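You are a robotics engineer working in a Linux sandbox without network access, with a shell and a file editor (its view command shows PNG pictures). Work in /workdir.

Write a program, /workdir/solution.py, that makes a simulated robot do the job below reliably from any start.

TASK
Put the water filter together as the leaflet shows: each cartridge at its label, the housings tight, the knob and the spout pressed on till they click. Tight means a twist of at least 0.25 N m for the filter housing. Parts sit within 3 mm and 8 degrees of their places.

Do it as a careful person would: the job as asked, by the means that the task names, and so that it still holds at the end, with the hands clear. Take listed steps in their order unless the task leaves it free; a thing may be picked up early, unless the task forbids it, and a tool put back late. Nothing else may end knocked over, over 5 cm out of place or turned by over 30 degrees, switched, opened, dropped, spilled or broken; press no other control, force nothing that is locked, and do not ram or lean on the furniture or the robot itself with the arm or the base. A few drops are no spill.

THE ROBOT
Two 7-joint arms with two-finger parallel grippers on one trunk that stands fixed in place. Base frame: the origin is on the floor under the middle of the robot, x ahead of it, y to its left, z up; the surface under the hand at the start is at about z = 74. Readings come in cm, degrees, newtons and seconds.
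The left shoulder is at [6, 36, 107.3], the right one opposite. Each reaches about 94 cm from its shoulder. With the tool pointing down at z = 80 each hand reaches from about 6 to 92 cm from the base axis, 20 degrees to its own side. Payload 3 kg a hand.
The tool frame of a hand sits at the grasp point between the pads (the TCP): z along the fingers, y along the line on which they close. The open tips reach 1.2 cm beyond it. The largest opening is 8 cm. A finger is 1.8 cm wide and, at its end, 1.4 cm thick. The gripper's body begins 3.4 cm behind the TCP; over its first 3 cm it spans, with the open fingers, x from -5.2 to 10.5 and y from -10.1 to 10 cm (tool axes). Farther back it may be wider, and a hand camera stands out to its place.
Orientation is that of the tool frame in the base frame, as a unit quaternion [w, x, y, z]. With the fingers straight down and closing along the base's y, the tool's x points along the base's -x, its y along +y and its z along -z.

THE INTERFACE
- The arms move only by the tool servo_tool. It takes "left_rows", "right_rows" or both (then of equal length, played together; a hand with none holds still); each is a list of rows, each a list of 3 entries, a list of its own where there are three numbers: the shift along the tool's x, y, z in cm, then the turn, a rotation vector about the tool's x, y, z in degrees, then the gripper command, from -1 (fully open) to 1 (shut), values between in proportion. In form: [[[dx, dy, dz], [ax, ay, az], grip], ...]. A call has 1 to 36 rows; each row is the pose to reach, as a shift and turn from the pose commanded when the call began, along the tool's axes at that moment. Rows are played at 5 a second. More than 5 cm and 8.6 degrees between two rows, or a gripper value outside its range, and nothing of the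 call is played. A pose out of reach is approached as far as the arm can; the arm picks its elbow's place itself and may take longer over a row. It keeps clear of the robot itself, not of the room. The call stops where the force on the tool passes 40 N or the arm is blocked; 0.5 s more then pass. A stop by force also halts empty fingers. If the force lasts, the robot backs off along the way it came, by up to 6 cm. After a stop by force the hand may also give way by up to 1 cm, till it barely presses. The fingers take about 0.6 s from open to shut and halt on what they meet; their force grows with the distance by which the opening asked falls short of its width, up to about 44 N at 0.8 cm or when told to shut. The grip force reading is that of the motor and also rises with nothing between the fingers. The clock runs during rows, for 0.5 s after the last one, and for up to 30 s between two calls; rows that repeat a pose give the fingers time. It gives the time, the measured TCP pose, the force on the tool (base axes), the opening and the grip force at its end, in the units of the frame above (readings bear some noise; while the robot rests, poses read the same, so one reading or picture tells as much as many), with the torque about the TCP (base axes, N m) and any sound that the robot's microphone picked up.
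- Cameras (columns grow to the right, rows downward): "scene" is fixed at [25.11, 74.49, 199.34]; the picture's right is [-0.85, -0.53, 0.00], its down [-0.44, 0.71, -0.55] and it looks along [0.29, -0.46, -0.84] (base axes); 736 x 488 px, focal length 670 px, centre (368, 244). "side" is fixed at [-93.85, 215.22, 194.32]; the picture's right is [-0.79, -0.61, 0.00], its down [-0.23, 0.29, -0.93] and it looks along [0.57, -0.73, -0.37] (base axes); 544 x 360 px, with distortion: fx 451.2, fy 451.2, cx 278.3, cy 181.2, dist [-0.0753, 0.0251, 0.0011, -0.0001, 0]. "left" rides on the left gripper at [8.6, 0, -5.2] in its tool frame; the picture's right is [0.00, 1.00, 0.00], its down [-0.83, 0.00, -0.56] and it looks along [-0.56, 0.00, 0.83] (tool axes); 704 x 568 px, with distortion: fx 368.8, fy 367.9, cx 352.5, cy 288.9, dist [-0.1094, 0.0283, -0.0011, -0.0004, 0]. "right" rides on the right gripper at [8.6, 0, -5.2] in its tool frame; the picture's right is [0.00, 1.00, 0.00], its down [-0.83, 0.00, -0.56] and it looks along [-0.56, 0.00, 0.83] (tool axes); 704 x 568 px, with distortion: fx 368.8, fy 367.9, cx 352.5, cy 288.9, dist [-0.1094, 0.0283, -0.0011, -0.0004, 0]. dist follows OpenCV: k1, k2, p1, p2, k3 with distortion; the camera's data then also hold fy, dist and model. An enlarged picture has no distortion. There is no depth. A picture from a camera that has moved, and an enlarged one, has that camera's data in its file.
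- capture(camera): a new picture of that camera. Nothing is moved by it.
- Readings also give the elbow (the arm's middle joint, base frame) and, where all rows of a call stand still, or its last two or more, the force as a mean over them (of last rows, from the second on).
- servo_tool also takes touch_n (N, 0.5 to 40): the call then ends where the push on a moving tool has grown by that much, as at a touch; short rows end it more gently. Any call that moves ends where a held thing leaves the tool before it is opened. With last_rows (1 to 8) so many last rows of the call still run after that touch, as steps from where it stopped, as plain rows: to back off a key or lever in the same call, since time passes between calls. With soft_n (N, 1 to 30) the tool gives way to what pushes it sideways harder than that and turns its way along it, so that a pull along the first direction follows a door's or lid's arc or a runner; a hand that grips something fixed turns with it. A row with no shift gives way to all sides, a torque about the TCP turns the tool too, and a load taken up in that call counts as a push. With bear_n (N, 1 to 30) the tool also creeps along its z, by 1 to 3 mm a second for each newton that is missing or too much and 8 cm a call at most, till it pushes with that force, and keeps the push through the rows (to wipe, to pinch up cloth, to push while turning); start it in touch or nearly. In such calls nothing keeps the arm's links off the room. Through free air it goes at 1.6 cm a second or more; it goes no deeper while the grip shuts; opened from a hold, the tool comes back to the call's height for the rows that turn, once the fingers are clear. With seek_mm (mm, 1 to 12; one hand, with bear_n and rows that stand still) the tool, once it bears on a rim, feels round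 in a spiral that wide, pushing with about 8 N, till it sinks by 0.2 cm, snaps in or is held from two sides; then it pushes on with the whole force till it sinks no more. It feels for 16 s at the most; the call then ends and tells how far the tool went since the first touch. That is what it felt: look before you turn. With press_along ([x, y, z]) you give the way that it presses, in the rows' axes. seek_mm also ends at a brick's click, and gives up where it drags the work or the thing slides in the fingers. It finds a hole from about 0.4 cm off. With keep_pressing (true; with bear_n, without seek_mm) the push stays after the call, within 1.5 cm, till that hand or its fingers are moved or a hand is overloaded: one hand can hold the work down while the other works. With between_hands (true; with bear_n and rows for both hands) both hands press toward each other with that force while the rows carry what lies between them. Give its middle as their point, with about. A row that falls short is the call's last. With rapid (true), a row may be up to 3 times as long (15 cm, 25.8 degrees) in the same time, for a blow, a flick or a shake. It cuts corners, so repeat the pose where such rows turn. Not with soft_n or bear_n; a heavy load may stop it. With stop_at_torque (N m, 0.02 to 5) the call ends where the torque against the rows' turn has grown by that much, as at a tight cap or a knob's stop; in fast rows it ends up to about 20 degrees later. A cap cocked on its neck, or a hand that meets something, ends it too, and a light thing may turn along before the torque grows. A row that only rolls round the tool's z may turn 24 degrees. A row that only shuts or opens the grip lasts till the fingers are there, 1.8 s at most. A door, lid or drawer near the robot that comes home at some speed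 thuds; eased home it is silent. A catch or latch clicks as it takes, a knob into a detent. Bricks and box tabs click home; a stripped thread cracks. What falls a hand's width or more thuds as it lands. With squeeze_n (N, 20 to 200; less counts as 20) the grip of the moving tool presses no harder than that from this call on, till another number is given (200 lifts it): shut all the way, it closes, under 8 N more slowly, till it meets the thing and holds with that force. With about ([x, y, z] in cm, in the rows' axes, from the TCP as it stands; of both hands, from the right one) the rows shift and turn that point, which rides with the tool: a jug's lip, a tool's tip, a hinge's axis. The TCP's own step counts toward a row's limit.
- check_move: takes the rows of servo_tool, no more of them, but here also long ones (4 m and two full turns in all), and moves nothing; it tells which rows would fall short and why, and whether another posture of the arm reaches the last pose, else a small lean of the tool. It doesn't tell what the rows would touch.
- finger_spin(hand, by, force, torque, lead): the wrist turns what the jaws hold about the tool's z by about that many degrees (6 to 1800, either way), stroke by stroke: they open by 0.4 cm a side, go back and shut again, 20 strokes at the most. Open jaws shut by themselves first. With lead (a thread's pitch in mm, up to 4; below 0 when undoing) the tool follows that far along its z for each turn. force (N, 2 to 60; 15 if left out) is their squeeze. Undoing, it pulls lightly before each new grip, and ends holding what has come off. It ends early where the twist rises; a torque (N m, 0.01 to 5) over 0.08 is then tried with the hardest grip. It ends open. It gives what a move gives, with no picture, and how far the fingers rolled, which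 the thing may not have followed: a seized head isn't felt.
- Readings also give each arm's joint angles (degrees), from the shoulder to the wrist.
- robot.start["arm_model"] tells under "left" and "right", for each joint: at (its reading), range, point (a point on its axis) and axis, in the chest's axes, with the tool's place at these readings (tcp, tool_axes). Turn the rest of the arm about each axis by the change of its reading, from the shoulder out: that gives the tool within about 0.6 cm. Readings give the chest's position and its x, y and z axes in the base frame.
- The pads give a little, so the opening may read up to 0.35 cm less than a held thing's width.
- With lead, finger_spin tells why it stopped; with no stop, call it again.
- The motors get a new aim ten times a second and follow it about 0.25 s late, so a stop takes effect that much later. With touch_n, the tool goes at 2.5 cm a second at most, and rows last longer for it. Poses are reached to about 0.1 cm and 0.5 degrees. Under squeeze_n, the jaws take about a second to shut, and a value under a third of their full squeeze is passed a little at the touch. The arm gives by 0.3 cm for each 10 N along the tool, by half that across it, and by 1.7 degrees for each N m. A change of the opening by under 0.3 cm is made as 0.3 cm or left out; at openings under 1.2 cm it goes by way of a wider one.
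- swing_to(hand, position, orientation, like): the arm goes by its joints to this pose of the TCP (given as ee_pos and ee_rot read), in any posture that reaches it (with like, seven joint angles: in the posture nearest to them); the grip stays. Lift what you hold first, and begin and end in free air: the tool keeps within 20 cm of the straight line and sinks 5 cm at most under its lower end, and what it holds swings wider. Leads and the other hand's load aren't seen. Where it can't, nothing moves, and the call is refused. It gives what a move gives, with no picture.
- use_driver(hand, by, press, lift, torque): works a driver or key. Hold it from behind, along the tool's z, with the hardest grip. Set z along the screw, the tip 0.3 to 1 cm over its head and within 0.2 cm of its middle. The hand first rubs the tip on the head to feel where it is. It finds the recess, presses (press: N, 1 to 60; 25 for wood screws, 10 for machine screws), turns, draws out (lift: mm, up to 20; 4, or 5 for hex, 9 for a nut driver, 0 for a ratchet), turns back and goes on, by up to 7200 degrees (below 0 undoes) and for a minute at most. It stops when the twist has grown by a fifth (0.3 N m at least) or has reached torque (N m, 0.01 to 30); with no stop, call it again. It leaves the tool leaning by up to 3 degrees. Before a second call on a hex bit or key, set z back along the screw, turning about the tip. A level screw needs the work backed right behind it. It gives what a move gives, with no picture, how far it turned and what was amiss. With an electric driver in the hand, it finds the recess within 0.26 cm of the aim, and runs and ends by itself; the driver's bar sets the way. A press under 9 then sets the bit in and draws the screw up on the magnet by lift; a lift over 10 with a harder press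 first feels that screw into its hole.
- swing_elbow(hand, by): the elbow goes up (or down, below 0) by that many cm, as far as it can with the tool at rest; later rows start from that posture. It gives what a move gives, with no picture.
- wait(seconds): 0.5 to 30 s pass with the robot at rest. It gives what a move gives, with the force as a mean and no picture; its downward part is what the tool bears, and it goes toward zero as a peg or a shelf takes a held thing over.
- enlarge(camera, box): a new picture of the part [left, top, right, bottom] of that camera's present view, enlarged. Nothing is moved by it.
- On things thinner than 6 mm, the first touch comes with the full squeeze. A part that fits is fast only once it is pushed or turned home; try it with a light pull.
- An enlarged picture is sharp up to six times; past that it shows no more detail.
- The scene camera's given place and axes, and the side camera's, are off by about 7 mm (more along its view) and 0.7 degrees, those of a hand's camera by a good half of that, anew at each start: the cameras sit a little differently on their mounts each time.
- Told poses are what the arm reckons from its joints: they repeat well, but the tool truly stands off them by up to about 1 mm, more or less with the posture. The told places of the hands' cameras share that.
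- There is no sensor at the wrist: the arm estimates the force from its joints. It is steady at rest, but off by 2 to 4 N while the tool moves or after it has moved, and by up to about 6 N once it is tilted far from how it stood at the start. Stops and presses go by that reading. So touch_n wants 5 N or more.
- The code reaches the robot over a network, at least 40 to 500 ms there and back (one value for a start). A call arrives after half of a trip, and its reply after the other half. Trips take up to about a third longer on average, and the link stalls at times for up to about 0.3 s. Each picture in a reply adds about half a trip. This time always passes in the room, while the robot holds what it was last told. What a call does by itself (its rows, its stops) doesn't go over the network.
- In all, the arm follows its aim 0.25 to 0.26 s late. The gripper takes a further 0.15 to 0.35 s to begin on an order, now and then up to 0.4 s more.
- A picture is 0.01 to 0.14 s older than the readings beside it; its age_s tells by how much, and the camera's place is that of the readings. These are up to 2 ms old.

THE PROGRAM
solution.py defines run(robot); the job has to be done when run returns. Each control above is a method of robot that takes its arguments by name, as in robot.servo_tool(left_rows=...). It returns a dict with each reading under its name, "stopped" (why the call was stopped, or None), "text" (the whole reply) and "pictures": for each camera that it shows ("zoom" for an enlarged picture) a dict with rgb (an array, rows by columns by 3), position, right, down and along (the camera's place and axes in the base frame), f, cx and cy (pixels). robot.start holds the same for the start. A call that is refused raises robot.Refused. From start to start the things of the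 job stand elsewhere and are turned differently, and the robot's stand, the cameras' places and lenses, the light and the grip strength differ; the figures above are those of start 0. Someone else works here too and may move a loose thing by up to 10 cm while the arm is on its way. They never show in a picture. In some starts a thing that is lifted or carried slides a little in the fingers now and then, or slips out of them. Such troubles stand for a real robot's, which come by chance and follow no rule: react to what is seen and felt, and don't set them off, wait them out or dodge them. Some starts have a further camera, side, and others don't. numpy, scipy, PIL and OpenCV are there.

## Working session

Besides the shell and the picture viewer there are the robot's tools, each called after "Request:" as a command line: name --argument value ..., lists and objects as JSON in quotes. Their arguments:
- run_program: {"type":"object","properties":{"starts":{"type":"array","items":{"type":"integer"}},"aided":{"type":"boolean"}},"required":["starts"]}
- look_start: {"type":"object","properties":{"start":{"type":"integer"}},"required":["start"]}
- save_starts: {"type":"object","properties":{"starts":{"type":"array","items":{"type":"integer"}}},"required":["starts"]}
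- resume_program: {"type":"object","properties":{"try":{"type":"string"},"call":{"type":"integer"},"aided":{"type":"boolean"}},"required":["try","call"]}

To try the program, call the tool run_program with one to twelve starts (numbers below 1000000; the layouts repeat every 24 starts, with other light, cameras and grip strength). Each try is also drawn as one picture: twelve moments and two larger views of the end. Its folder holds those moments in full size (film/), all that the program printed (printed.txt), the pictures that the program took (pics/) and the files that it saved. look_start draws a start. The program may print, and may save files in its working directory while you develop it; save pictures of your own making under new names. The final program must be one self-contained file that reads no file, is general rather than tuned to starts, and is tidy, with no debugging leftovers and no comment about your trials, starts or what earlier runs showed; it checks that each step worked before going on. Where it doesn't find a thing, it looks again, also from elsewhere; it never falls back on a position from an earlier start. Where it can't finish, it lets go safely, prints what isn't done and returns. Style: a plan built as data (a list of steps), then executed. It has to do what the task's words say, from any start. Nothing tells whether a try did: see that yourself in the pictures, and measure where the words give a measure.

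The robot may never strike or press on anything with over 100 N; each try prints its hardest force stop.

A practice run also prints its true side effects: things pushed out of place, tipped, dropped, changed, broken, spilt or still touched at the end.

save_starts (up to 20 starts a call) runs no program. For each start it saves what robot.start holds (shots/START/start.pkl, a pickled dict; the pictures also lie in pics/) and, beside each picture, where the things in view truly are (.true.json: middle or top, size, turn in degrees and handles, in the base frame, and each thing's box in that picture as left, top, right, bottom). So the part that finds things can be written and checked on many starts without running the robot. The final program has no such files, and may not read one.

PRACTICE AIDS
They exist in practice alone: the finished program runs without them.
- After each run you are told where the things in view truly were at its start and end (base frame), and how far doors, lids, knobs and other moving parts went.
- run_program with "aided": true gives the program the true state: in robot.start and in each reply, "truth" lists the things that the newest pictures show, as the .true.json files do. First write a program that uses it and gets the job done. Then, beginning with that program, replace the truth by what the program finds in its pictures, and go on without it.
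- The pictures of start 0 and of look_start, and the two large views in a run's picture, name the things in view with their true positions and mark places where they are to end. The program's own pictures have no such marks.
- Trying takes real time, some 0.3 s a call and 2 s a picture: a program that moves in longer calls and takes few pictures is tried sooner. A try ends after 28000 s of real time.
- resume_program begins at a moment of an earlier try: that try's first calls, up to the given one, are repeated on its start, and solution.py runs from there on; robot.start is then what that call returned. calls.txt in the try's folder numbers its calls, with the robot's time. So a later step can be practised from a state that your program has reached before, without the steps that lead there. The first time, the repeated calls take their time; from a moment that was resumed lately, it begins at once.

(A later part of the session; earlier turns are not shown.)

```bash
cd /workdir && cat src/50_parts.py src/60_scene.py
```

```text
# ----------------------------------------------------------------------------------- the parts
# A part's axes: z along its axis, toward the end that is up when it is fitted; from its middle.

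def surface(cylinder):
    ring = cylinder.radius * spokes(12 if cylinder.radius > 1 else 4) @ swing(Z, cylinder.axis).T
    return np.vstack([cylinder.centre + along * cylinder.axis + ring
                      for along in np.linspace(-cylinder.half, cylinder.half, int(cylinder.half * 1.2) + 2)])


@dataclass(eq=False)
class Kind(Shape):
    """A kind of part."""
    radius: float
    half: float
    colour: int                 # what it is spotted by
    anchors: np.ndarray         # where that colour is
    hole: float = 0.0           # the radius of a ring's hole
    reversible: bool = False
    holds: tuple = (0.0,)       # where along its axis it may be gripped; the first is for fitting it
    slant: int = 0              # how far the fingers may lean from its axis for that

    @cached_property
    def balls(self):
        """Points on its surface, as balls of no size."""
        return np.pad(np.vstack([surface(solid) for solid in self.solids]), ((0, 0), (0, 1)))


def turned(walls, seams=(), holes=()):
    """The outline of a round part: its walls (radius, low, high), seams between colours, and holes in its ends."""
    def outline(eye):
        pieces = [flanks(eye, 0 * Z, radius, low, high, int(2 * (high - low)) + 1) for radius, low, high in walls]
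        for radius, z in ((walls[0][0], walls[0][1]), (walls[-1][0], walls[-1][2])):
            pieces.append(rim(eye, z * Z, radius, -1 if z * (eye[2] - z) > 0 else 1))
        pieces += [rim(eye, z * Z, radius, 1) for radius, z in seams]
        pieces += [rim(eye, z * Z, radius, count=int(8 + 12 * radius)) for radius, z in holes
                   if np.sign(z) * unit(eye - z * Z)[2] > 0.3]
        return join(pieces)
    return outline


def cartridge(name, colour):
    return Kind(name, skin_of(band(1.85, (-3.7, -2, 0, 2, 3.7), colour, 1), face(4.75, (0.9, 1.6), WHITE, 0.5),
                              face(-4.75, (0.9, 1.6), WHITE, 0.5)),
                turned([(1.88, -4.75, -4.15), (1.85, -4.15, 4.15), (1.88, 4.15, 4.75)], [(1.87, -4.15), (1.87, 4.15)],
                       [(0.55, -4.6), (0.55, 4.6)]),
                [post(-4.75 * Z, 1.9, 9.5)], 1.9, 4.75, colour, np.outer((-2.5, 0, 2.5), Z), reversible=True,
                holds=(3.0, 0.0, -3.0), slant=30)


CARTRIDGES = [cartridge("sediment cartridge", YELLOW), cartridge("carbon cartridge", BLACK),
              cartridge("mineral cartridge", GREEN)]

HOUSING = Kind("housing",
               skin_of(band(2.8, (4.2, 5.3), BLUE, 1), face(5.65, (1, 2.5), BLUE, 1), face(-5.65, (2.3,), GLASS, 0.2),
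                       band(2.6, (-5.2, -3.5, -1, 2), GLASS, 1.2)),
               turned([(2.79, -5.62, 4.0), (2.86, 4.0, 5.3), (2.77, 5.3, 5.6)], [(2.86, 4.0)]),
               [post(-5.62 * Z, 2.9, 11.24)], 2.9, 5.62, BLUE, [4.75 * Z], holds=(4.6, 1.5, -1.5, -4.3))

KNOB = Kind("knob", skin_of(band(1.35, (-0.8, 0, 0.8), BLUE, 1), face(1.1, (0.7, 1.25), BLUE, 0.7), face(-1.1, (0.8, 1.25), BLUE, 0.7)),
            turned([(1.365, -1.01, 1.0)]), [post(-1.1 * Z, 1.4, 2.2)], 1.4, 1.1, BLUE, [0 * Z], holds=(0.9, 0.0, -0.5), slant=30)


def collar(colour, ground):
    """The chrome collar as it looks on a ground."""
    zones = ((1.3, 1.65), colour, 1), ((0.75,), ground, 0.3), ((2.2,), ground, 0.7)
    return Kind("collar", skin_of(*[face(z, *zone) for z, zone in product((-0.7, 0.7), zones)]),
                turned([(1.78, -0.68, 0.68)], holes=list(product((1.11, 1.8), (-0.61, 0.61)))),
                [post(-0.7 * Z, 1.8, 1.4)], 1.8, 0.7, colour, [0.7 * Z], hole=1.15, reversible=True, holds=(0.9, 0.3), slant=30)


COLLAR, COLLAR_ON_BASE = collar(PALE, WOOD), collar(TINTED, WHITE)

SEAL = Kind("seal", skin_of(face(0.2, (2.55, 2.75), RED, 1), face(-0.2, (2.55, 2.75), RED, 1)),
            turned([(2.9, -0.13, 0.13)]),
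            [post(-0.2 * Z, 2.9, 0.4)], 2.9, 0.2, RED, [0.2 * Z], hole=2.4, reversible=True,
            holds=(1.11, 0.7, 0.3))
SEAL_WALL = 2.58

SPOUT_LINE = np.array([(0, 0, -8.1), *[(0, -3.6 * (1 - np.cos(a)), 3.9 + 3.6 * np.sin(a)) for a in np.linspace(0, np.pi, 9)],
                       (0, -7.2, 2.4)])
SPOUT_GRIP = np.array([0, -0.45, 5.6])
TUBE, TUBE_RUNS = join([segment(start, end, int(2 * length(end - start))) for start, end in zip(SPOUT_LINE, SPOUT_LINE[1:])])


def spout_outline(eye):
    across = unit(np.cross(eye - TUBE, TUBE_RUNS))
    return join([(TUBE + side * across, 0.7 * TUBE_RUNS) for side in (-0.6, 0.6)] + [rim(eye, SPOUT_LINE[0], 0.6, 1, 24)])


def chrome(some, ups):
    """The skin of some of the spout's tube. It mirrors the table, but for where it faces up."""
    patches = []
    for up in ups:
        points, aside = TUBE[some] + 0.3 * up, unit(np.cross(TUBE_RUNS[some], up))
        patches += [patch([points + off * aside, points - off * aside], up, colour, weight)
                    for off, colour, weight in ((0.25, PALE, 1), (1.2, WOOD, 0.5))]
    return skin_of(*patches)


SPOUT = Kind("spout", chrome(np.s_[::2], (X, -X)), spout_outline,
             [rod(start, end, 0.6) for start, end in zip(SPOUT_LINE, SPOUT_LINE[1:])], 0.6, 8.1, PALE, TUBE[1::3],
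             holds=(2, -1, -4, -7))
ARCH = chrome(TUBE[:, 2] > 6.2, [Z])


@dataclass(eq=False)
class Thing:
    shape: Shape
    pose: Pose

    def solids(self):
        return [solid.moved(self.pose) for solid in self.shape.solids]

    @property
    def balls(self):
        return np.pad(self.pose.place(self.shape.balls[:, :3]), ((0, 0), (0, 1)))

    @property
    def tilt(self):
        return angle_between(self.pose.R[:, 2], Z)


def seeds(kind, views, solids, low, high):
    """Places between two corners where the views agree on the kind's colour, the likeliest first."""
    heights = TABLE + (np.arange(0.4, 5.6, 0.55) if kind.hole or kind is SPOUT else np.arange(1, 2 * kind.half + 5, 1.2))
    grid = np.stack(np.meshgrid(np.arange(low[0], high[0], 0.5), np.arange(low[1], high[1], 0.5), heights, indexing="ij"), -1)
    total, looks = np.zeros((2, *grid.shape[:3]), np.float32)
    for view in views:
        shares, seen = view.shades(grid.astype(np.float32), kind.colour)
        total += shares * seen
        looks += seen
    off = np.hypot(*np.mgrid[-4:4.1:0.5, -4:4.1:0.5])
    zones = [(off < 0.6, 1), (abs(off - 1.8) < 0.3, -1.3)] if kind is SPOUT else [(off < 1.1, 1)]
    if kind.hole:
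        zones = [((kind.hole < off) & (off < kind.radius), 1), (abs(off - kind.radius - 0.6) < 0.3, -0.7), (off < kind.hole - 0.4, -0.3)]
    votes = cv2.filter2D(total / (looks + 0.7), -1, sum(weight * zone / zone.sum() for zone, weight in zones))
    points, votes = grid[votes > 0.15], votes[votes > 0.15]
    for solid in solids:
        if isinstance(solid, Box) or solid.radius > kind.hole:
            free = solid.distance(points) > -0.2
            points, votes = points[free], votes[free]
    while len(points):
        seed = points[votes.argmax()]
        yield seed
        apart = length((points - seed) * (1, 1, 0.6)) > 2.2
        points, votes = points[apart], votes[apart]


def gap_under(kind, poses, solids):
    """How far a part is from what it should rest on, at each of a stack of poses."""
    return clearances(*carried(poses, kind.balls), solids).min(1, initial=5)


def rating(kind, views, solids):
    """Rates poses by their likeness, less for being sunk into things or afloat over them."""
    def rate(poses):
        gap = gap_under(kind, poses, solids)
        return likeness(poses, kind.skin, views)[0] - 0.3 * np.maximum(-gap - 0.25, 0) - 0.15 * np.maximum(gap - 0.3, 0)
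    return rate


def refit(kind, pose, views, solids):
    """The pose fitted to the part's edges, and the share of them found; less if it neither stands nor lies level."""
    tilting = min(12 / kind.half, 12)
    if kind is SPOUT:
        pose, share = fit_outline(pose, kind.outline, views, (0.6, 0.6, 0.6, 4, 4, 6), (0.5, 0.4, 0.3, 0.2, 0.15), solids)
        return pose.shifted(-np.clip(gap_under(kind, stack([pose]), solids), -0.3, 0.3) * Z), share
    pose, share = fit_outline(pose, kind.outline, views, (0.6, 0.6, 0.6, tilting, tilting, FIXED), (0.5, 0.4, 0.3, 0.2, 0.15), solids)
    axis = pose.R[:, 2] * (-1 if kind.reversible and pose.R[2, 2] < 0 else 1)
    flat = unit(axis * (1, 1, 0))
    standing = (np.eye(3) if axis[2] > 0 else DOWN, kind.half, (0.3, 0.3, FIXED, FIXED, FIXED, FIXED))
    lying = (np.stack([np.cross(Z, flat), Z, flat], 1), kind.radius - 0.05, (0.3, FIXED, 0.3, FIXED, tilting, FIXED))
    for (R, height, spread), floor in product((standing, lying), (TABLE, BOARD_TOP, PEG_SHOULDER, BASE_TOP)):
        if angle_between(axis, R[:, 2]) < 3 + 0.8 * tilting and abs(floor + height - pose.p[2]) < 0.4:
            rested = fit_outline(Pose(np.append(pose.p[:2], floor + height), R), kind.outline, views, spread, (0.3, 0.2, 0.15), solids)
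            if rested[1] > share - 0.15:
                return rested
    return Pose(pose.p, swing(Z, axis)), share - 0.15


def hollow_end(pose, views, solids):
    """Which end of the knob shows its dark hole: 1 the upper, -1 the lower."""
    hollow = {}
    for end in (1, -1):
        contrasts = [(0.25, 0.05)]
        for view in views:
            points = pose.place(np.vstack([0.15 * spokes(6), 0.9 * spokes(12)]) + end * KNOB.half * Z)
            tones, seen = view.tones(points)
            facing = end * pose.R[:, 2] @ unit(view.pose.p - pose.p)
            if seen.all() and facing > 0.25 and unhidden(points, view.pose.p, solids).all():
                contrasts.append((np.median(tones[6:, 2]) - tones[:6, 2].mean(), facing ** 2))
        values, weights = np.array(contrasts).T
        hollow[end] = np.average(values, weights=weights)
    return max(hollow, key=hollow.get)


def judged(kind, pose, views, solids):
    """The pose refitted, and its quality: over 1 for a part that is plainly there."""
    pose, share = refit(kind, pose, views, solids)
    if kind is KNOB and hollow_end(pose, views, solids) > 0:
        pose = Pose(pose.p, pose.R @ DOWN)
    return pose, share + rating(kind, views, solids)(stack([pose]))[0]


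def standing_spout(foot, views, solids):
    """The pose and quality of the spout, if it stands in the hole at foot."""
    poses = stack([level(*foot + SPOUT.half * Z, yaw) for yaw in range(0, 360, 3)])
    ratings = gaussian_filter1d(likeness(poses, ARCH, views)[0], 1.5, mode="wrap")
    pose = poses.item(ratings.argmax())
    pose, share = fit_outline(pose, SPOUT.outline, views, (0.05, 0.05, FIXED, 0.7, 0.7, 8), (0.6, 0.5, 0.4, 0.3, 0.2, 0.15), solids,
                              Pose(foot, pose.R))
    return pose, share + 0.12 + likeness(stack([pose]), ARCH, views)[0][0]


def restings(kind):
    """The ways in which a part may stand or lie."""
    if kind is SPOUT:
        return [turn(yaw * Z) @ turn(side * Y) for yaw, side in product(range(0, 360, 10), (-90, 90))]
    return [swing(Z, axis) for axis in ([Z] if kind.hole else [Z, -Z, *spokes(24)])]


def search(kind, views, solids, low, high):
    """The pose and quality of the likeliest part of this kind between two corners."""
    tilting = min(30 / kind.half, 15)
    best = (None, 0.0)
    for seed in islice(seeds(kind, views, solids, low, high), 8):
        near = [solid for solid in solids if solid.distance(seed) < 2 * kind.half + 5]
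        seeing = sorted((view for view in views if view.shows(view.project(seed))), key=lambda view: length(view.pose.p - seed))[:6]
        rate = rating(kind, seeing, near)
        starts = [Pose(seed + rise * Z - R @ anchor, R) for rise, anchor, R in product((-1, 0, 1), kind.anchors, restings(kind))]
        ratings, tried = rate(stack(starts)), []
        for k in np.argsort(-ratings):
            if len(tried) < 4 and ratings[k] > 0.15 and all(angle_between(starts[k].R[:, 2], axis) > 35 for axis in tried):
                tried.append(starts[k].R[:, 2])
                pose, score = climb(starts[k], rate, (0.6, 0.6, 0.6, tilting, tilting, 8 * (kind is SPOUT)))
                if score > max(0.45, best[1] - 0.8):
                    best = best_of([best, judged(kind, pose, seeing, solids)])
        if best[1] > 1.45:
            break
    return best


# ----------------------------------------------------------------------------------- the scene

ON_LEVEL = (0.6, 0.6, FIXED, FIXED, FIXED, 3)
PLAIN = 1.15
STOCK = [HOUSING] * 3 + CARTRIDGES + [KNOB, SPOUT, COLLAR] + [SEAL] * 3


class Scene:
    """Where things are. The poses of fitted parts are in the base's axes."""

    def __init__(self):
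        self.fixtures = {}
        self.loose = []
        self.fitted = []

    @property
    def base(self):
        return self.fixtures[BASE]

    def parts(self, without=None):
        fitted = [Thing(part.shape, self.base.times(part.pose)) for part in self.fitted if part is not without]
        return fitted + [part for part in self.loose if part is not without]

    def solids(self, without=None):
        things = [Thing(shape, pose) for shape, pose in self.fixtures.items()] + self.parts(without)
        return [solid for thing in things for solid in thing.solids()]

    def masked(self, views, without=None):
        """The views with all other parts set aside."""
        bodies = [surface(part.solids()[-1]) for part in self.parts(without)]
        return [view.without(bodies) for view in views]

    def spot_base(self, views):
        pose, score = spot(BASE.skin, views, lattice(np.arange(48, 92, 1), np.arange(-28, 24, 1.5), (BASE_TOP,)), np.arange(-135, -44, 6))
        if score < 0.6:
            raise Setback("the base is not in sight")
        self.fixtures[BASE] = pose

    def find_base(self, views):
        """Finds the base where it was, or else anywhere on the table."""
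        try:
            self.track_base(self.masked(views), [])
        except Setback:
            self.spot_base(views)
            self.track_base(self.masked(views), [])

    def track_base(self, views, solids):
        pose, share = fit_outline(self.base, BASE.outline, views, ON_LEVEL, (0.7, 0.5, 0.3, 0.2, 0.12, 0.1), solids)
        if share < 0.55:
            raise Setback("the base is not where it was")
        self.fixtures[BASE] = pose

    def read_labels(self, views):
        """The cartridge that belongs on each neck, by its label's colour."""
        def share(kind, label):
            shares, seen = join([view.shades(self.base.place(label + frame(3.3, 0.7, 0.5)), kind.colour) for view in views])
            return shares[seen].mean()

        return max(permutations(CARTRIDGES), key=lambda kinds: sum(map(share, kinds, LABELS)))

    def find_fixtures(self, views):
        x, y, _ = self.base.p
        for shape, xs, ys, z, yaws in (
                (ROOM, np.arange(90, 130, 1), np.arange(-90, -40, 1), TABLE, [0]),
                (LEAFLET, np.arange(x + 5, x + 35, 1.5), np.arange(y - 20, y + 20, 2), TABLE, np.arange(-110, -69, 5)),
                (SEAL_BOARD, np.arange(48, 92, 2), np.arange(y + 15, y + 55, 2), BOARD_TOP, np.arange(-130, -49, 10)),
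                (SPOUT_BOARD, np.arange(48, 92, 2), np.arange(y - 55, y - 15, 2), BOARD_TOP, np.arange(-130, -49, 10))):
            pose, score = spot(shape.skin, views, lattice(xs, ys, (z,)), yaws)
            if score < 0.6:
                raise Setback(f"the {shape.name} is not in sight")
            self.fixtures[shape] = pose

    def refit_fixtures(self, views):
        for shape in (ROOM, LEAFLET, SEAL_BOARD, SPOUT_BOARD):
            self.fixtures[shape] = fit_outline(self.fixtures[shape], shape.outline, views, ON_LEVEL, (1, 0.7, 0.5, 0.3))[0]

    def find_parts(self, views):
        """Finds all parts that are not fitted."""
        self.loose, wanted = [], list(STOCK)
        for part in self.fitted:
            wanted.remove(part.shape)
        for kind in wanted:
            pose, quality = self.find(kind, self.masked(views), self.solids(), (30, self.fixtures[ROOM].p[1]), (self.fixtures[ROOM].p[0], 66))
            if quality > PLAIN - 0.15:
                self.loose.append(Thing(kind, pose))

    def find(self, kind, views, solids, low, high):
        """The pose and quality of the likeliest part of a kind between two corners, or at one of its own places."""
        if kind is SPOUT:
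            feet = self.fixtures[SPOUT_BOARD].place(HOLDER), self.base.place(SOCKET)
            pose, quality = best_of(standing_spout(foot, views, solids) for foot in feet)
            if quality > PLAIN:
                return pose, quality
            views = [view.without([self.base.place(lattice((-16, 16), (-6.5, 6.5), (-3.5, 0)))]) for view in views]
        found = search(kind, views, solids, low, high)
        if kind is COLLAR and found[1] < PLAIN and any(part.shape is HOUSING for part in self.fitted):
            pose, quality = search(COLLAR_ON_BASE, views, solids, self.base.p - (9, 17, 0), self.base.p + (9, 17, 0))
            found = best_of([found, (pose, quality + 0.1)])
        return found

    def track(self, part, views):
        """Finds a part again at or near its place."""
        kind, views = part.shape, self.masked(views, part)
        if kind is SPOUT:
            board, share = fit_outline(self.fixtures[SPOUT_BOARD], SPOUT_BOARD.outline, views, ON_LEVEL, (0.7, 0.5, 0.3, 0.2), self.solids())
            if share > 0.35:
                self.fixtures[SPOUT_BOARD] = board
        solids = self.solids(part)
        pose, quality = self.find(kind, views, solids, part.pose.p - 6, part.pose.p + 6)
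        if kind is not SPOUT or part.tilt > 10:
            pose, quality = best_of([(pose, quality), judged(kind, part.pose, views, solids)])
        if quality < PLAIN:
            raise Setback(f"the {kind.name} is not where it was")
        part.pose = pose

    def confirm(self, part, view):
        """Corrects a part's place by a picture from just above it."""
        kind, views, solids = part.shape, self.masked([view], part), self.solids(part)
        if kind is SPOUT and part.tilt < 10:
            pose, share = part.pose, likeness(stack([part.pose]), ARCH, views)[0][0] - 0.2
        else:
            spread = (0.3, 0.3, FIXED, FIXED, FIXED, 4 if 20 < part.tilt < 160 else FIXED)
            pose, share = fit_outline(part.pose, kind.outline, views, spread, (0.5, 0.35, 0.25, 0.15, 0.1), solids, level(*part.pose.p))
        if share < 0.3 or length(pose.p - part.pose.p) > 0.7:
            raise Setback(f"the {kind.name} is not where it was")
        part.pose = pose

    def check_seat(self, part, views):
        """Sees that a seal or a cartridge sits at its place."""
        kind, seat, solids = part.shape, self.base.times(part.pose), self.solids(part)
        askew = [seat.nudged(np.r_[0.4 * low + 0.7 * Z, 14 * np.cross(Z, low)]) for low in spokes(6)] + [seat.shifted(1.3 * Z)]
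        pose, share = best_of(fit_outline(start, kind.outline, views, (0.3, 0.3, 0.4, 5, 5, FIXED), (0.5, 0.4, 0.3, 0.2, 0.15, 0.1), solids)
                              for start in [seat] + askew * (kind is SEAL))
        if share < (0.5 if kind is SEAL else 0.25) or length(pose.p - seat.p) > 0.35 or length(turn_vector(seat.R.T @ pose.R)) > 6:
            raise Setback(f"the {kind.name} does not sit at its place")

    def check_spout(self, part, views):
        """Sees that the spout points to the labels' side."""
        pose, quality = standing_spout(self.base.place(SOCKET), self.masked(views, part), self.solids(part))
        if quality > PLAIN and angle_between(pose.R[:, 0], self.base.R[:, 0]) > 4:
            raise Setback("the spout points aside")


def see_held(arm, view):
    """Corrects how the held part sits between the fingers; it may have slid there."""
    kind = arm.held.shape
    spread = {SEAL: (0.15, 0.03, 0.2, 3, 4, FIXED), SPOUT: (0.1, 0.03, 0.05, 1, 2, FIXED)}.get(kind, (0.4, 0.03, 0.4, FIXED, 5, FIXED))

    def fitted(x, z, angle):
        hub = arm.pose.nudged(np.array([x, 0, z, 0, angle, 0]))
        return fit_outline(hub.times(arm.held.pose), kind.outline, [view], spread, (0.6, 0.45, 0.3, 0.2, 0.12, 0.1), hub=hub)

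    pose, share = fitted(0, 0, 0)
    if share < 0.7 and kind is not SPOUT:
        slid = best_of(fitted(*slide) for slide in product((-1, 0, 1), (0, 0.8, 1.6, 2.4), (-8, 0, 8)))
        if slid[1] > share + 0.25:
            pose, share = slid
    if share > 0.3:
        arm.held.pose = arm.pose.inverse().times(pose)
    elif kind is not SPOUT:
        raise Setback(f"the {kind.name} is not seen in the fingers")


def at_rest(kind, pose):
    """The pose in which a part comes to rest on the table when it is let go of in this one."""
    axis = pose.R[:, 2]
    if abs(axis[2]) > 0.7:
        return Pose(np.append(pose.p[:2], TABLE + kind.half), swing(axis, np.sign(axis[2]) * Z) @ pose.R)
    return Pose(np.append(pose.p[:2], TABLE + kind.radius), swing(axis, unit(axis * (1, 1, 0))) @ pose.R)
```

```bash
cd /workdir && cat src/70_planning.py src/80_fitting.py
```

```text
# ------------------------------------------------------------------------------------ planning

RISES = (0, 2.5, 6)
TWISTS = np.arange(0, 360, 7.5)
WORK_PLACE = (48, 0)
STROKE = 1.6            # in radii of the part that is rolled


class Grip(NamedTuple):
    """The tool's pose in a part's axes, how far the fingers open for it, and how ill it serves."""
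    pose: Pose
    opening: float
    cost: float = 0.0


class Move(NamedTuple):
    """One arm meets a part at one pose of its tool, opened so far, and leaves it at another."""
    cost: float
    arm: Arm
    part: Thing
    opening: float
    pick: Pose
    put: Pose


def about_z(pose, twists):
    """The stack of this pose turned about z by each angle."""
    turns = turn(np.outer(twists, Z))
    return Pose(turns @ pose.p, turns @ pose.R)


def backed(place, R, back):
    """The tool's pose with these axes, drawn back from place along its fingers."""
    return Pose(place - back * R[:, 2], R)


def spout_grips(final, up):
    """Grips on the spout's bend from above, or on its shank from the side that is up as it lies."""
    if final:
        return [Grip(Pose(SPOUT_GRIP, tool_axes(-90, pitch)), 2.6) for pitch in range(-20, 21, 10)]
    found = []
    for pitch, hold, spare in product(range(40, 121, 10), SPOUT.holds, (0, 0.15, 0.3)):
        R = tool_axes(bearing(-up), pitch)
        back = (tip_depth(tool_axes(0, pitch - 90)) - SPOUT.radius + spare) / np.sin(np.radians(pitch))
        found.append(Grip(backed(hold * Z, R, back), 2.6, 15 * spare))
    return found


def seal_grips(final):
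    """Grips on the seal's wall, with one finger inside it."""
    options = [(0, SEAL.holds[0])] if final else product(range(-40, 41, 20), SEAL.holds)
    return [Grip(backed(side * SEAL_WALL * Y, tool_axes(0, pitch), hold), 1.7, 4 * hold + abs(pitch) / 20)
            for (pitch, hold), side in product(options, (-1, 1))]


def round_grips(kind, final):
    """Grips across a round part, and on the two ends of a short one."""
    opening = 2 * kind.radius + 1.4
    options = product(range(-kind.slant, kind.slant + 1, 10), kind.holds[:1], (0,)) if final else product(
        range(-180, 180, 10), kind.holds, (0, 0.5, 0.9) if kind.half < 2 else (0, 0.8))
    found = [Grip(backed(hold * Z, tool_axes(0, pitch), back), opening, 5 * back * abs(np.sin(np.radians(pitch))) * (kind.half > 2))
             for pitch, hold, back in options if hold * np.cos(np.radians(pitch)) + back < max(1.0, 2 * kind.half)]
    if 1 < kind.half < 2 and not final:
        found.append(Grip(Pose(-0.3 * X, np.stack([Y, Z, X], 1)), opening))
    return found


def grips(part, final):
    """The grips that keep the hand's body off a part; with final, only those from which it can be fitted."""
    kind = part.shape
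    found = spout_grips(final, part.pose.R[2]) if kind is SPOUT else seal_grips(final) if kind is SEAL else round_grips(kind, final)
    return [grip for grip in found if clearances(*carried(stack([grip.pose]), BODY_BALLS), kind.solids).min() > -0.1]


def best_picks(arm, part, options, solids):
    """For each grip that the arm can take: its cost, the grip and the tool's pose; the cheapest first."""
    kind = part.shape
    ends = [part.pose, Pose(part.pose.p, part.pose.R @ DOWN)][:1 + kind.reversible]
    found = {}
    for end, (number, grip) in product(ends, enumerate(options)):
        local = about_z(grip.pose, [0] if kind is SPOUT else TWISTS)
        places, turns = end.place(local.p), end.R @ local.R
        for k in np.flatnonzero((turns[:, 2, 2] < -0.45) & (abs(turns[:, 2, 1]) < 0.52)):
            found.setdefault(grip.opening, []).append((number, Pose(places[k], turns[k])))
    picks = []
    for opening, some in found.items():
        poses = stack([pose for _, pose in some])
        costs = arm.strain(poses, solids, opening, RISES) + 6 * abs(poses.R[:, 2, 1]) + (arm.chain.twist(poses) / 120) ** 2
        picks += [(cost + options[number].cost, number, pose) for cost, (number, pose) in zip(costs, some) if cost < np.inf]
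    best = {}
    for cost, number, pose in sorted(picks, key=lambda pick: pick[0]):
        best.setdefault(number, (cost, options[number], pose))
    return list(best.values())


def fittings(arm, kind, grip, seat, solids):
    """The tool's poses that put a part so gripped at its seat, and their costs; the camera should face the labels."""
    local = about_z(grip.pose, [0] if kind is SPOUT else TWISTS)
    poses = Pose(seat.place(local.p), seat.R @ local.R)
    return poses, arm.strain(poses, solids, grip.opening - 0.5, RISES) + 1.5 * (1 + poses.R[:, :, 0] @ seat.R[:, 1])


def stagings(arm, kind, grip, places, solids):
    """The tool's poses that set a part so gripped on the table, standing if that can be, and their costs."""
    slack = 26 if kind.half < 2 else 2
    poses, costs = [], []
    for lean in range(-70, 71, 10):
        part = Pose(0 * Z, tool_axes(0, lean)).times(grip.pose.inverse())
        tilt = angle_between(part.R[:, 2], Z)
        tilt = min(tilt, 180 - tilt) if kind.reversible else tilt
        if min(tilt, abs(tilt - 90)) <= slack and (kind is not SPOUT if tilt < 45 else not kind.hole):
            height = TABLE - part.place(kind.balls[:, :3])[:, 2].min()
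            if kind.hole:
                height = max(height, TABLE + tip_depth(tool_axes(0, lean)))
            for place, twist in product(places, TWISTS[::2]):
                poses.append(Pose(np.append(place[:2], height) - turn(twist * Z) @ (part.p * (1, 1, 0)), tool_axes(twist, lean)))
                crosswise = abs((turn(twist * Z) @ part.R[:, 2])[0])
                costs.append(place[2] + (tilt / 10 if tilt < 45 else 12 + abs(tilt - 90) / 10 + 3 * crosswise))
    if not poses:
        return None, np.array([np.inf])
    poses = stack(poses)
    return poses, arm.strain(poses, solids, grip.opening, RISES[::2]) + costs + (arm.chain.twist(poses) / 150) ** 2


def room_at(places, solids):
    """How far these places on the table are from all that stands on it."""
    points = places * (1, 1, 0) + (TABLE + 1.5) * Z
    return np.min([gaps for solid in solids if (gaps := solid.distance(points)).max() > 2], 0)


def free_places(scene, part):
    """A few roomy places on the table for both arms to reach: x, y and a cost."""
    places = lattice(np.arange(42, 56, 3), np.arange(-16, 17, 4), (0,))
    room = room_at(places, scene.solids(part))
    places[:, 2] = 6 * ramp(room, 12, 5) + length(places[:, :2] - WORK_PLACE) / 12
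    return places[np.argsort(places[:, 2] + 99 * (room < 4.5))[:2]]


def carrying_moves(scene, arm, part, options, endings):
    """Moves that begin with one of these grips and end at the best of the poses that endings gives for it."""
    solids, found = scene.solids(part), []
    for cost, grip, pick in best_picks(arm, part, options, solids):
        if all(cost < move.cost - 1 for move in found):
            puts, costs = endings(grip, pick, solids)
            k = costs.argmin()
            if costs[k] < np.inf:
                found.append(Move(cost + costs[k], arm, part, grip.opening, pick, puts.item(k)))
    return found


def mending_moves(scene, arm, part, seat):
    """The fingers at the low and the high side of a seal that lies askew on its neck, and then on either side of the neck."""
    off = (part.pose.p - seat.p) * (1, 1, 0)
    if part.shape is not SEAL or length(off) > 2.2:
        return []
    opening, low = 2 * SEAL.radius + 0.8, unit(off + 3 * part.pose.R[:, 2] * (1, 1, 0))
    picks = Pose(np.tile([*part.pose.p[:2], BASE_TOP + TIP + 0.15], (len(TWISTS), 1)), turn(np.outer(TWISTS, Z)) @ DOWN)
    costs = arm.strain(picks, scene.solids(part), opening, RISES) + 15 * abs(picks.R[:, :, 0] @ low)
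    k = (costs + (arm.chain.twist(picks) / 120) ** 2).argmin()
    return [Move(costs[k], arm, part, opening, picks.item(k), picks.item(k).shifted(-off))] if costs[k] < np.inf else []


def moves_to_seat(scene, arm, part, seat):
    if part.shape is SEAL and part.tilt > 1:
        return []
    return carrying_moves(scene, arm, part, grips(part, True),
                          lambda grip, pick, solids: fittings(arm, part.shape, grip, seat, solids))


def standing_moves(scene, arm, part, seat):
    """Moves that take the fallen spout by its shank and stand it in the socket, pointing wherever there is room."""
    def standings(grip, pick, solids):
        local = about_z(grip.pose, TWISTS)
        poses = Pose(seat.place(local.p), seat.R @ local.R)
        return poses, arm.strain(poses, solids, grip.opening, RISES) + abs(wrap(TWISTS)) / 60 + blocked

    if part.shape is not SPOUT:
        return []
    spouts = stack([seat.nudged(np.r_[0 * Z, twist * Z]) for twist in TWISTS])
    gaps = clearances(*carried(spouts, SPOUT.balls[SPOUT.balls[:, 2] > 0]), scene.solids(part)).min(1)
    blocked = np.where(gaps < 2, np.inf, 0)
    return carrying_moves(scene, arm, part, grips(part, False), standings)


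def moves_to_table(scene, arm, part):
    places = free_places(scene, part)
    return carrying_moves(scene, arm, part, grips(part, False),
                          lambda grip, pick, solids: stagings(arm, part.shape, grip, places, solids))


def hopping_moves(scene, arm, part):
    """Short moves that take a seal across its outside and lay it on the table nearby."""
    def landings(grip, pick, solids):
        shifts = np.vstack([reach * spokes(18) for reach in (7, 10, 13, 17)])
        turns = np.tile(pick.R, (len(shifts), 1, 1))
        puts = Pose((pick.p + shifts) * (1, 1, 0) + (TABLE + tip_depth(pick.R) + 0.25) * Z, turns)
        costs = length(shifts) / 2 + length(puts.p[:, :2] - WORK_PLACE) / 7 + 20 * ramp(room_at(puts.p, solids), 5, 3)
        costs += arm.strain(puts, solids, grip.opening, RISES)
        for share in (0.25, 0.5, 0.75):
            costs += arm.strain(Pose(pick.p + share * shifts + RISES[1] * Z, turns), solids, grip.opening) / 3
        return puts, costs

    across = [Grip(Pose((0.25 + abs(pitch) / 75) * Z, tool_axes(0, pitch)), 2 * SEAL.radius + 0.9, abs(pitch) / 10)
              for pitch in range(-20, 21, 10)]
    return carrying_moves(scene, arm, part, across, landings) if part.shape is SEAL else []


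def strokes_to_grip(scene, arm, part, way):
    """How many strokes roll a lying part along way till it can be gripped; None if it meets something first."""
    kind, solids = part.shape, scene.solids(part)
    now = clearances(*carried(stack([level(0, 0, 0)]), part.balls), solids)[0]
    for strokes in range(1, 6):
        rolled = Thing(kind, part.pose.shifted(strokes * STROKE / 2 * kind.radius * way))
        if (clearances(*carried(stack([level(0, 0, 0)]), rolled.balls), solids)[0] < np.minimum(now, 0) - 0.4).any():
            return None
        if best_picks(arm, rolled, grips(part, False), solids):
            return strokes
    return None


def fingertips_at(points):
    """The stack of tool poses, leaning and turned in many ways, that put the lowest corner of the shut fingers at these points."""
    leans = [0 * Z] + [lean * heading(side) for lean in (20, 35, 50) for side in range(0, 360, 30)]
    turns = np.array([turn(lean) @ tool_axes(twist) for lean, twist in product(leans, TWISTS[::2])])
    corners = (turns @ (np.tanh(-10 * turns[:, 2]) * (0.9, 1.3, TIP))[..., None])[..., 0]
    return Pose(np.vstack([point - corners for point in points]), np.tile(turns, (len(points), 1, 1)))


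def rolling_moves(scene, arm, part):
    """Strokes of the fingertips over a lying part that roll it out of a tight place."""
    kind, axis, solids, found = part.shape, part.pose.R[:, 2], scene.solids(part), []
    if kind.half < 2 or kind is SPOUT or abs(axis[2]) > 0.3:
        return found
    for way in np.outer((1, -1), unit(np.cross(Z, axis))):
        strokes = strokes_to_grip(scene, arm, part, way)
        if strokes is None:
            continue
        picks = fingertips_at(part.pose.p + kind.radius * (0.95 * Z - 0.3 * way) + np.outer((-0.4, 0, 0.4), kind.half * axis))
        puts = picks.shifted(STROKE * kind.radius * way)
        costs = arm.strain(picks, solids, 0, RISES) + 2 * abs(picks.R[:, :, 1] @ way) + abs(part.pose.local(picks.p)[:, 2]) / 2
        live = costs < np.inf
        costs[live] += arm.strain(puts.item(live), solids, 0, RISES) if live.any() else 0
        k = costs.argmin()
        if costs[k] < np.inf:
            found.append(Move(costs[k] + 5 * strokes, arm, part, 0, picks.item(k), puts.item(k)))
    return found


def viewpoints(arm, points, solids, hiding, count):
    """Poses from which the arm's camera sees these points well, from different sides."""
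    target = points.mean(0)
    options = lattice((21, 27, 35, 45), np.arange(-90, 136, 22.5), (15, 30, 45))
    poses = stack([viewpoint(target, *option) for option in options])
    eyes = poses.p + poses.R @ CAMERA_PLACE
    costs = arm.strain(poses, solids, FULL_OPENING) + options[:, 0] / 6 + abs(options[:, 2] - 32) / 20 + (options[:, 1] / 90) ** 2
    costs[clearances(*carried(poses, finger_balls(FULL_OPENING)), solids).min(1) < 2.5] = np.inf
    for k in np.flatnonzero(costs < np.inf):
        costs[k] += 10 * (1 - unhidden(points, eyes[k], hiding).mean())
    chosen = []
    while len(chosen) < count and costs.min() < np.inf:
        k = costs.argmin()
        chosen.append(poses.item(k))
        costs = costs + 8 * ramp(angle_between(eyes - target, eyes[k] - target), 42, 10)
    return chosen


# ---------------------------------------------------------------------- what the hands do close up

def take_firmly(arm, kind):
    arm.grip(0, squeeze_n=40)
    for _ in range(5):
        arm.pause()
        if arm.read("gripper_force") > 10:
            break
    if not max(2 * min(kind.radius, kind.half) - 0.6, 0.3) < arm.width < 2 * kind.radius + 0.3:
        raise Setback(f"the fingers missed the {kind.name}")


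def take_low(arm, kind):
    """Pinches something thin, with the fingertips as low as they go."""
    arm.line(arm.pose.shifted(0.12 * arm.pose.R[:, 2]))
    take_firmly(arm, kind)


def take_lightly(arm):
    """Closes just so far that the soft ring is held and stays round."""
    opening = 2 * SEAL.radius - 0.07
    for _ in range(16):
        arm.grip(opening, squeeze_n=200)
        if arm.read("gripper_force") < 3.5:
            arm.pause()
        force = arm.read("gripper_force")
        if 0.7 < force < 3.5:
            return
        opening += 0.013 if force > 2 else -0.017
        arm.grip(opening + 0.6)
    raise Setback("the seal could not be held")


def work_down(arm, goal, low):
    """Pushes a seal's low side in to its neck, then strokes the high side down off the neck's rim."""
    arm.line(goal, step=0.3, touch_n=8)
    arm.grip(2 * SEAL.radius - 0.05, squeeze_n=200)
    arm.grip(2 * SEAL.radius + 0.6)
    arm.line(goal.shifted(2.3 * Z), step=0.8)
    arm.grip(5.3)
    arm.line(goal.shifted(0.5 * low + 2.3 * Z))
    arm.line(goal.shifted(0.5 * low + 0.3 * Z), step=0.2, touch_n=5)
    arm.line(arm.pose.shifted(-0.55 * low), step=0.04, bear_n=7, press_along=downward(arm))
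    arm.line(arm.pose.shifted(RISES[-1] * Z), step=1.2)


def let_go(arm, rise):
    arm.held = None
    arm.grip(max(arm.source.opening - 0.3, arm.width))
    arm.line(arm.pose.shifted(rise * way_up(arm.pose.R)), step=1.2)


def aim(arm, put, target):
    """The tool's pose near put that brings the held part's axis and middle to target's."""
    axis = put.R @ arm.held.pose.R[:, 2]
    R = swing(axis, np.sign(axis @ target.R[:, 2]) * target.R[:, 2]) @ put.R
    return Pose(target.p - R @ arm.held.pose.p, R)


def downward(arm):
    return (arm.pose.R.T @ -Z).tolist()


def lower(arm, goal):
    """Lowers the tool toward goal and a little beyond, till it touches; gives its height over goal."""
    arm.line(goal.shifted(-0.5 * Z), step=0.4, touch_n=6)
    check_hold(arm)
    return arm.pose.p[2] - goal.p[2]


def check_hold(arm):
    if arm.lost_hold or arm.width < 0.3:
        raise Setback(f"the {arm.held.shape.name} slipped out of the fingers")


def slip_on(arm, goal):
    """Lowers the held part onto its place, feeling for the way where it meets a rim; gives the tool's pose there."""
    rest = goal.times(arm.held.pose).p[2]
    for _ in range(3):
        if lower(arm, goal) > 0.4:
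            with suppress(Setback):
                see_held(arm, arm.look())
        over = arm.pose.times(arm.held.pose).p[2] - rest
        if over < 0.4:
            return arm.pose.shifted(-over * Z)
        arm.play([arm.pose] * 4, bear_n=8, seek_mm=4, press_along=downward(arm))
        goal = arm.pose.shifted((rest - arm.pose.times(arm.held.pose).p[2]) * Z)
    raise Setback(f"the {arm.held.shape.name} does not go on")


def slip_in(arm, goal):
    """Lowers the spout at goal, and then at one place after another round it, till its foot goes into the hole."""
    if lower(arm, goal) < 1.7:
        return
    for shift in np.vstack([0.35 * spokes(6), 0.7 * spokes(10)]):
        above = goal.shifted((arm.pose.p[2] + 2.5 - goal.p[2]) * Z)
        arm.play(arm.along([arm.pose, above, above.shifted(shift)], 1, 6))
        if lower(arm, goal.shifted(shift)) < 1.7:
            return
    raise Setback("the spout does not go in")


def lay_round(arm, goal):
    """Brings a seal as far down over its neck as the finger inside it lets it."""
    arm.line(goal, step=0.5, touch_n=7)
    arm.settle(goal)
    check_hold(arm)


def screw_on(arm, goal):
    goal = slip_on(arm, goal)
    for _ in range(4):
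        arm.order("finger_spin", hand=arm.name, by=720, force=25, torque=0.4, lead=3)
        arm.opening = arm.width
        tight = "rose to the torque" in arm.reply["text"]
        if tight:
            break
    if tight and arm.pose.p[2] > goal.p[2] - 0.3:
        arm.order("finger_spin", hand=arm.name, by=-720, force=35, torque=0.8, lead=-3)
        take_firmly(arm, HOUSING)
        arm.line(arm.pose.shifted(10 * Z), step=0.8, touch_n=12)
        arm.unwind()
        raise Setback("the housing sits cocked on its neck")
    let_go(arm, 8)
    arm.unwind()
    if not tight:
        raise Setback("the housing does not get tight")


def press_on(arm, goal):
    arm.clicked = False
    (slip_in if arm.held.shape is SPOUT else slip_on)(arm, goal)
    for force in (25, 30):
        arm.play([arm.pose] * 15, bear_n=force, press_along=downward(arm))
        if arm.clicked:
            return
    raise Setback(f"the {arm.held.shape.name} does not click")


def swivel(arm, goal):
    """Turns the held spout about its shank till the tool faces as at goal."""
    angle = wrap(bearing(goal.R[:, 1]) - bearing(arm.pose.R[:, 1]))
    spout = arm.pose.times(arm.held.pose)
    arm.play([spout.nudged(np.r_[0 * Z, share * angle * Z]).times(arm.held.pose.inverse()) for share in np.linspace(0, 1, 12)])


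class Step(NamedTuple):
    """One part to fit. Heights are counted from its seat, where its middle ends in the base's axes."""
    panel: int          # on the leaflet
    name: str
    kind: Kind          # None for the cartridge that the label at this seat asks for
    seat: np.ndarray
    entry: float        # the height at which it is just clear of what it goes on
    rest: float         # the height to which it is lowered
    fit: Callable


PLAN = [
    *[Step(2, f"seal round neck {k + 1}", SEAL, NECKS[k] + 0.2 * Z, 2.8, 2.9, lay_round) for k in (2, 1, 0)],
    *[Step(3, f"cartridge at label {k + 1}", None, NECKS[k] + 4.75 * Z, 2.8, 0, slip_on) for k in (0, 1, 2)],
    *[Step(4, f"housing tight on neck {k + 1}", HOUSING, NECKS[k] + 6.05 * Z, 9.1, 0.75, screw_on) for k in (0, 1, 2)],
    Step(5, "knob clicked on its stem", KNOB, STEM + 1.1 * Z, 1.6, 0.3, press_on),
    Step(6, "collar over the socket", COLLAR, SOCKET + 0.7 * Z, 2.2, 0.1, slip_on),
    Step(7, "spout clicked into the socket", SPOUT, SOCKET + 8.1 * Z, 2.2, 0.1, press_on),
]
```

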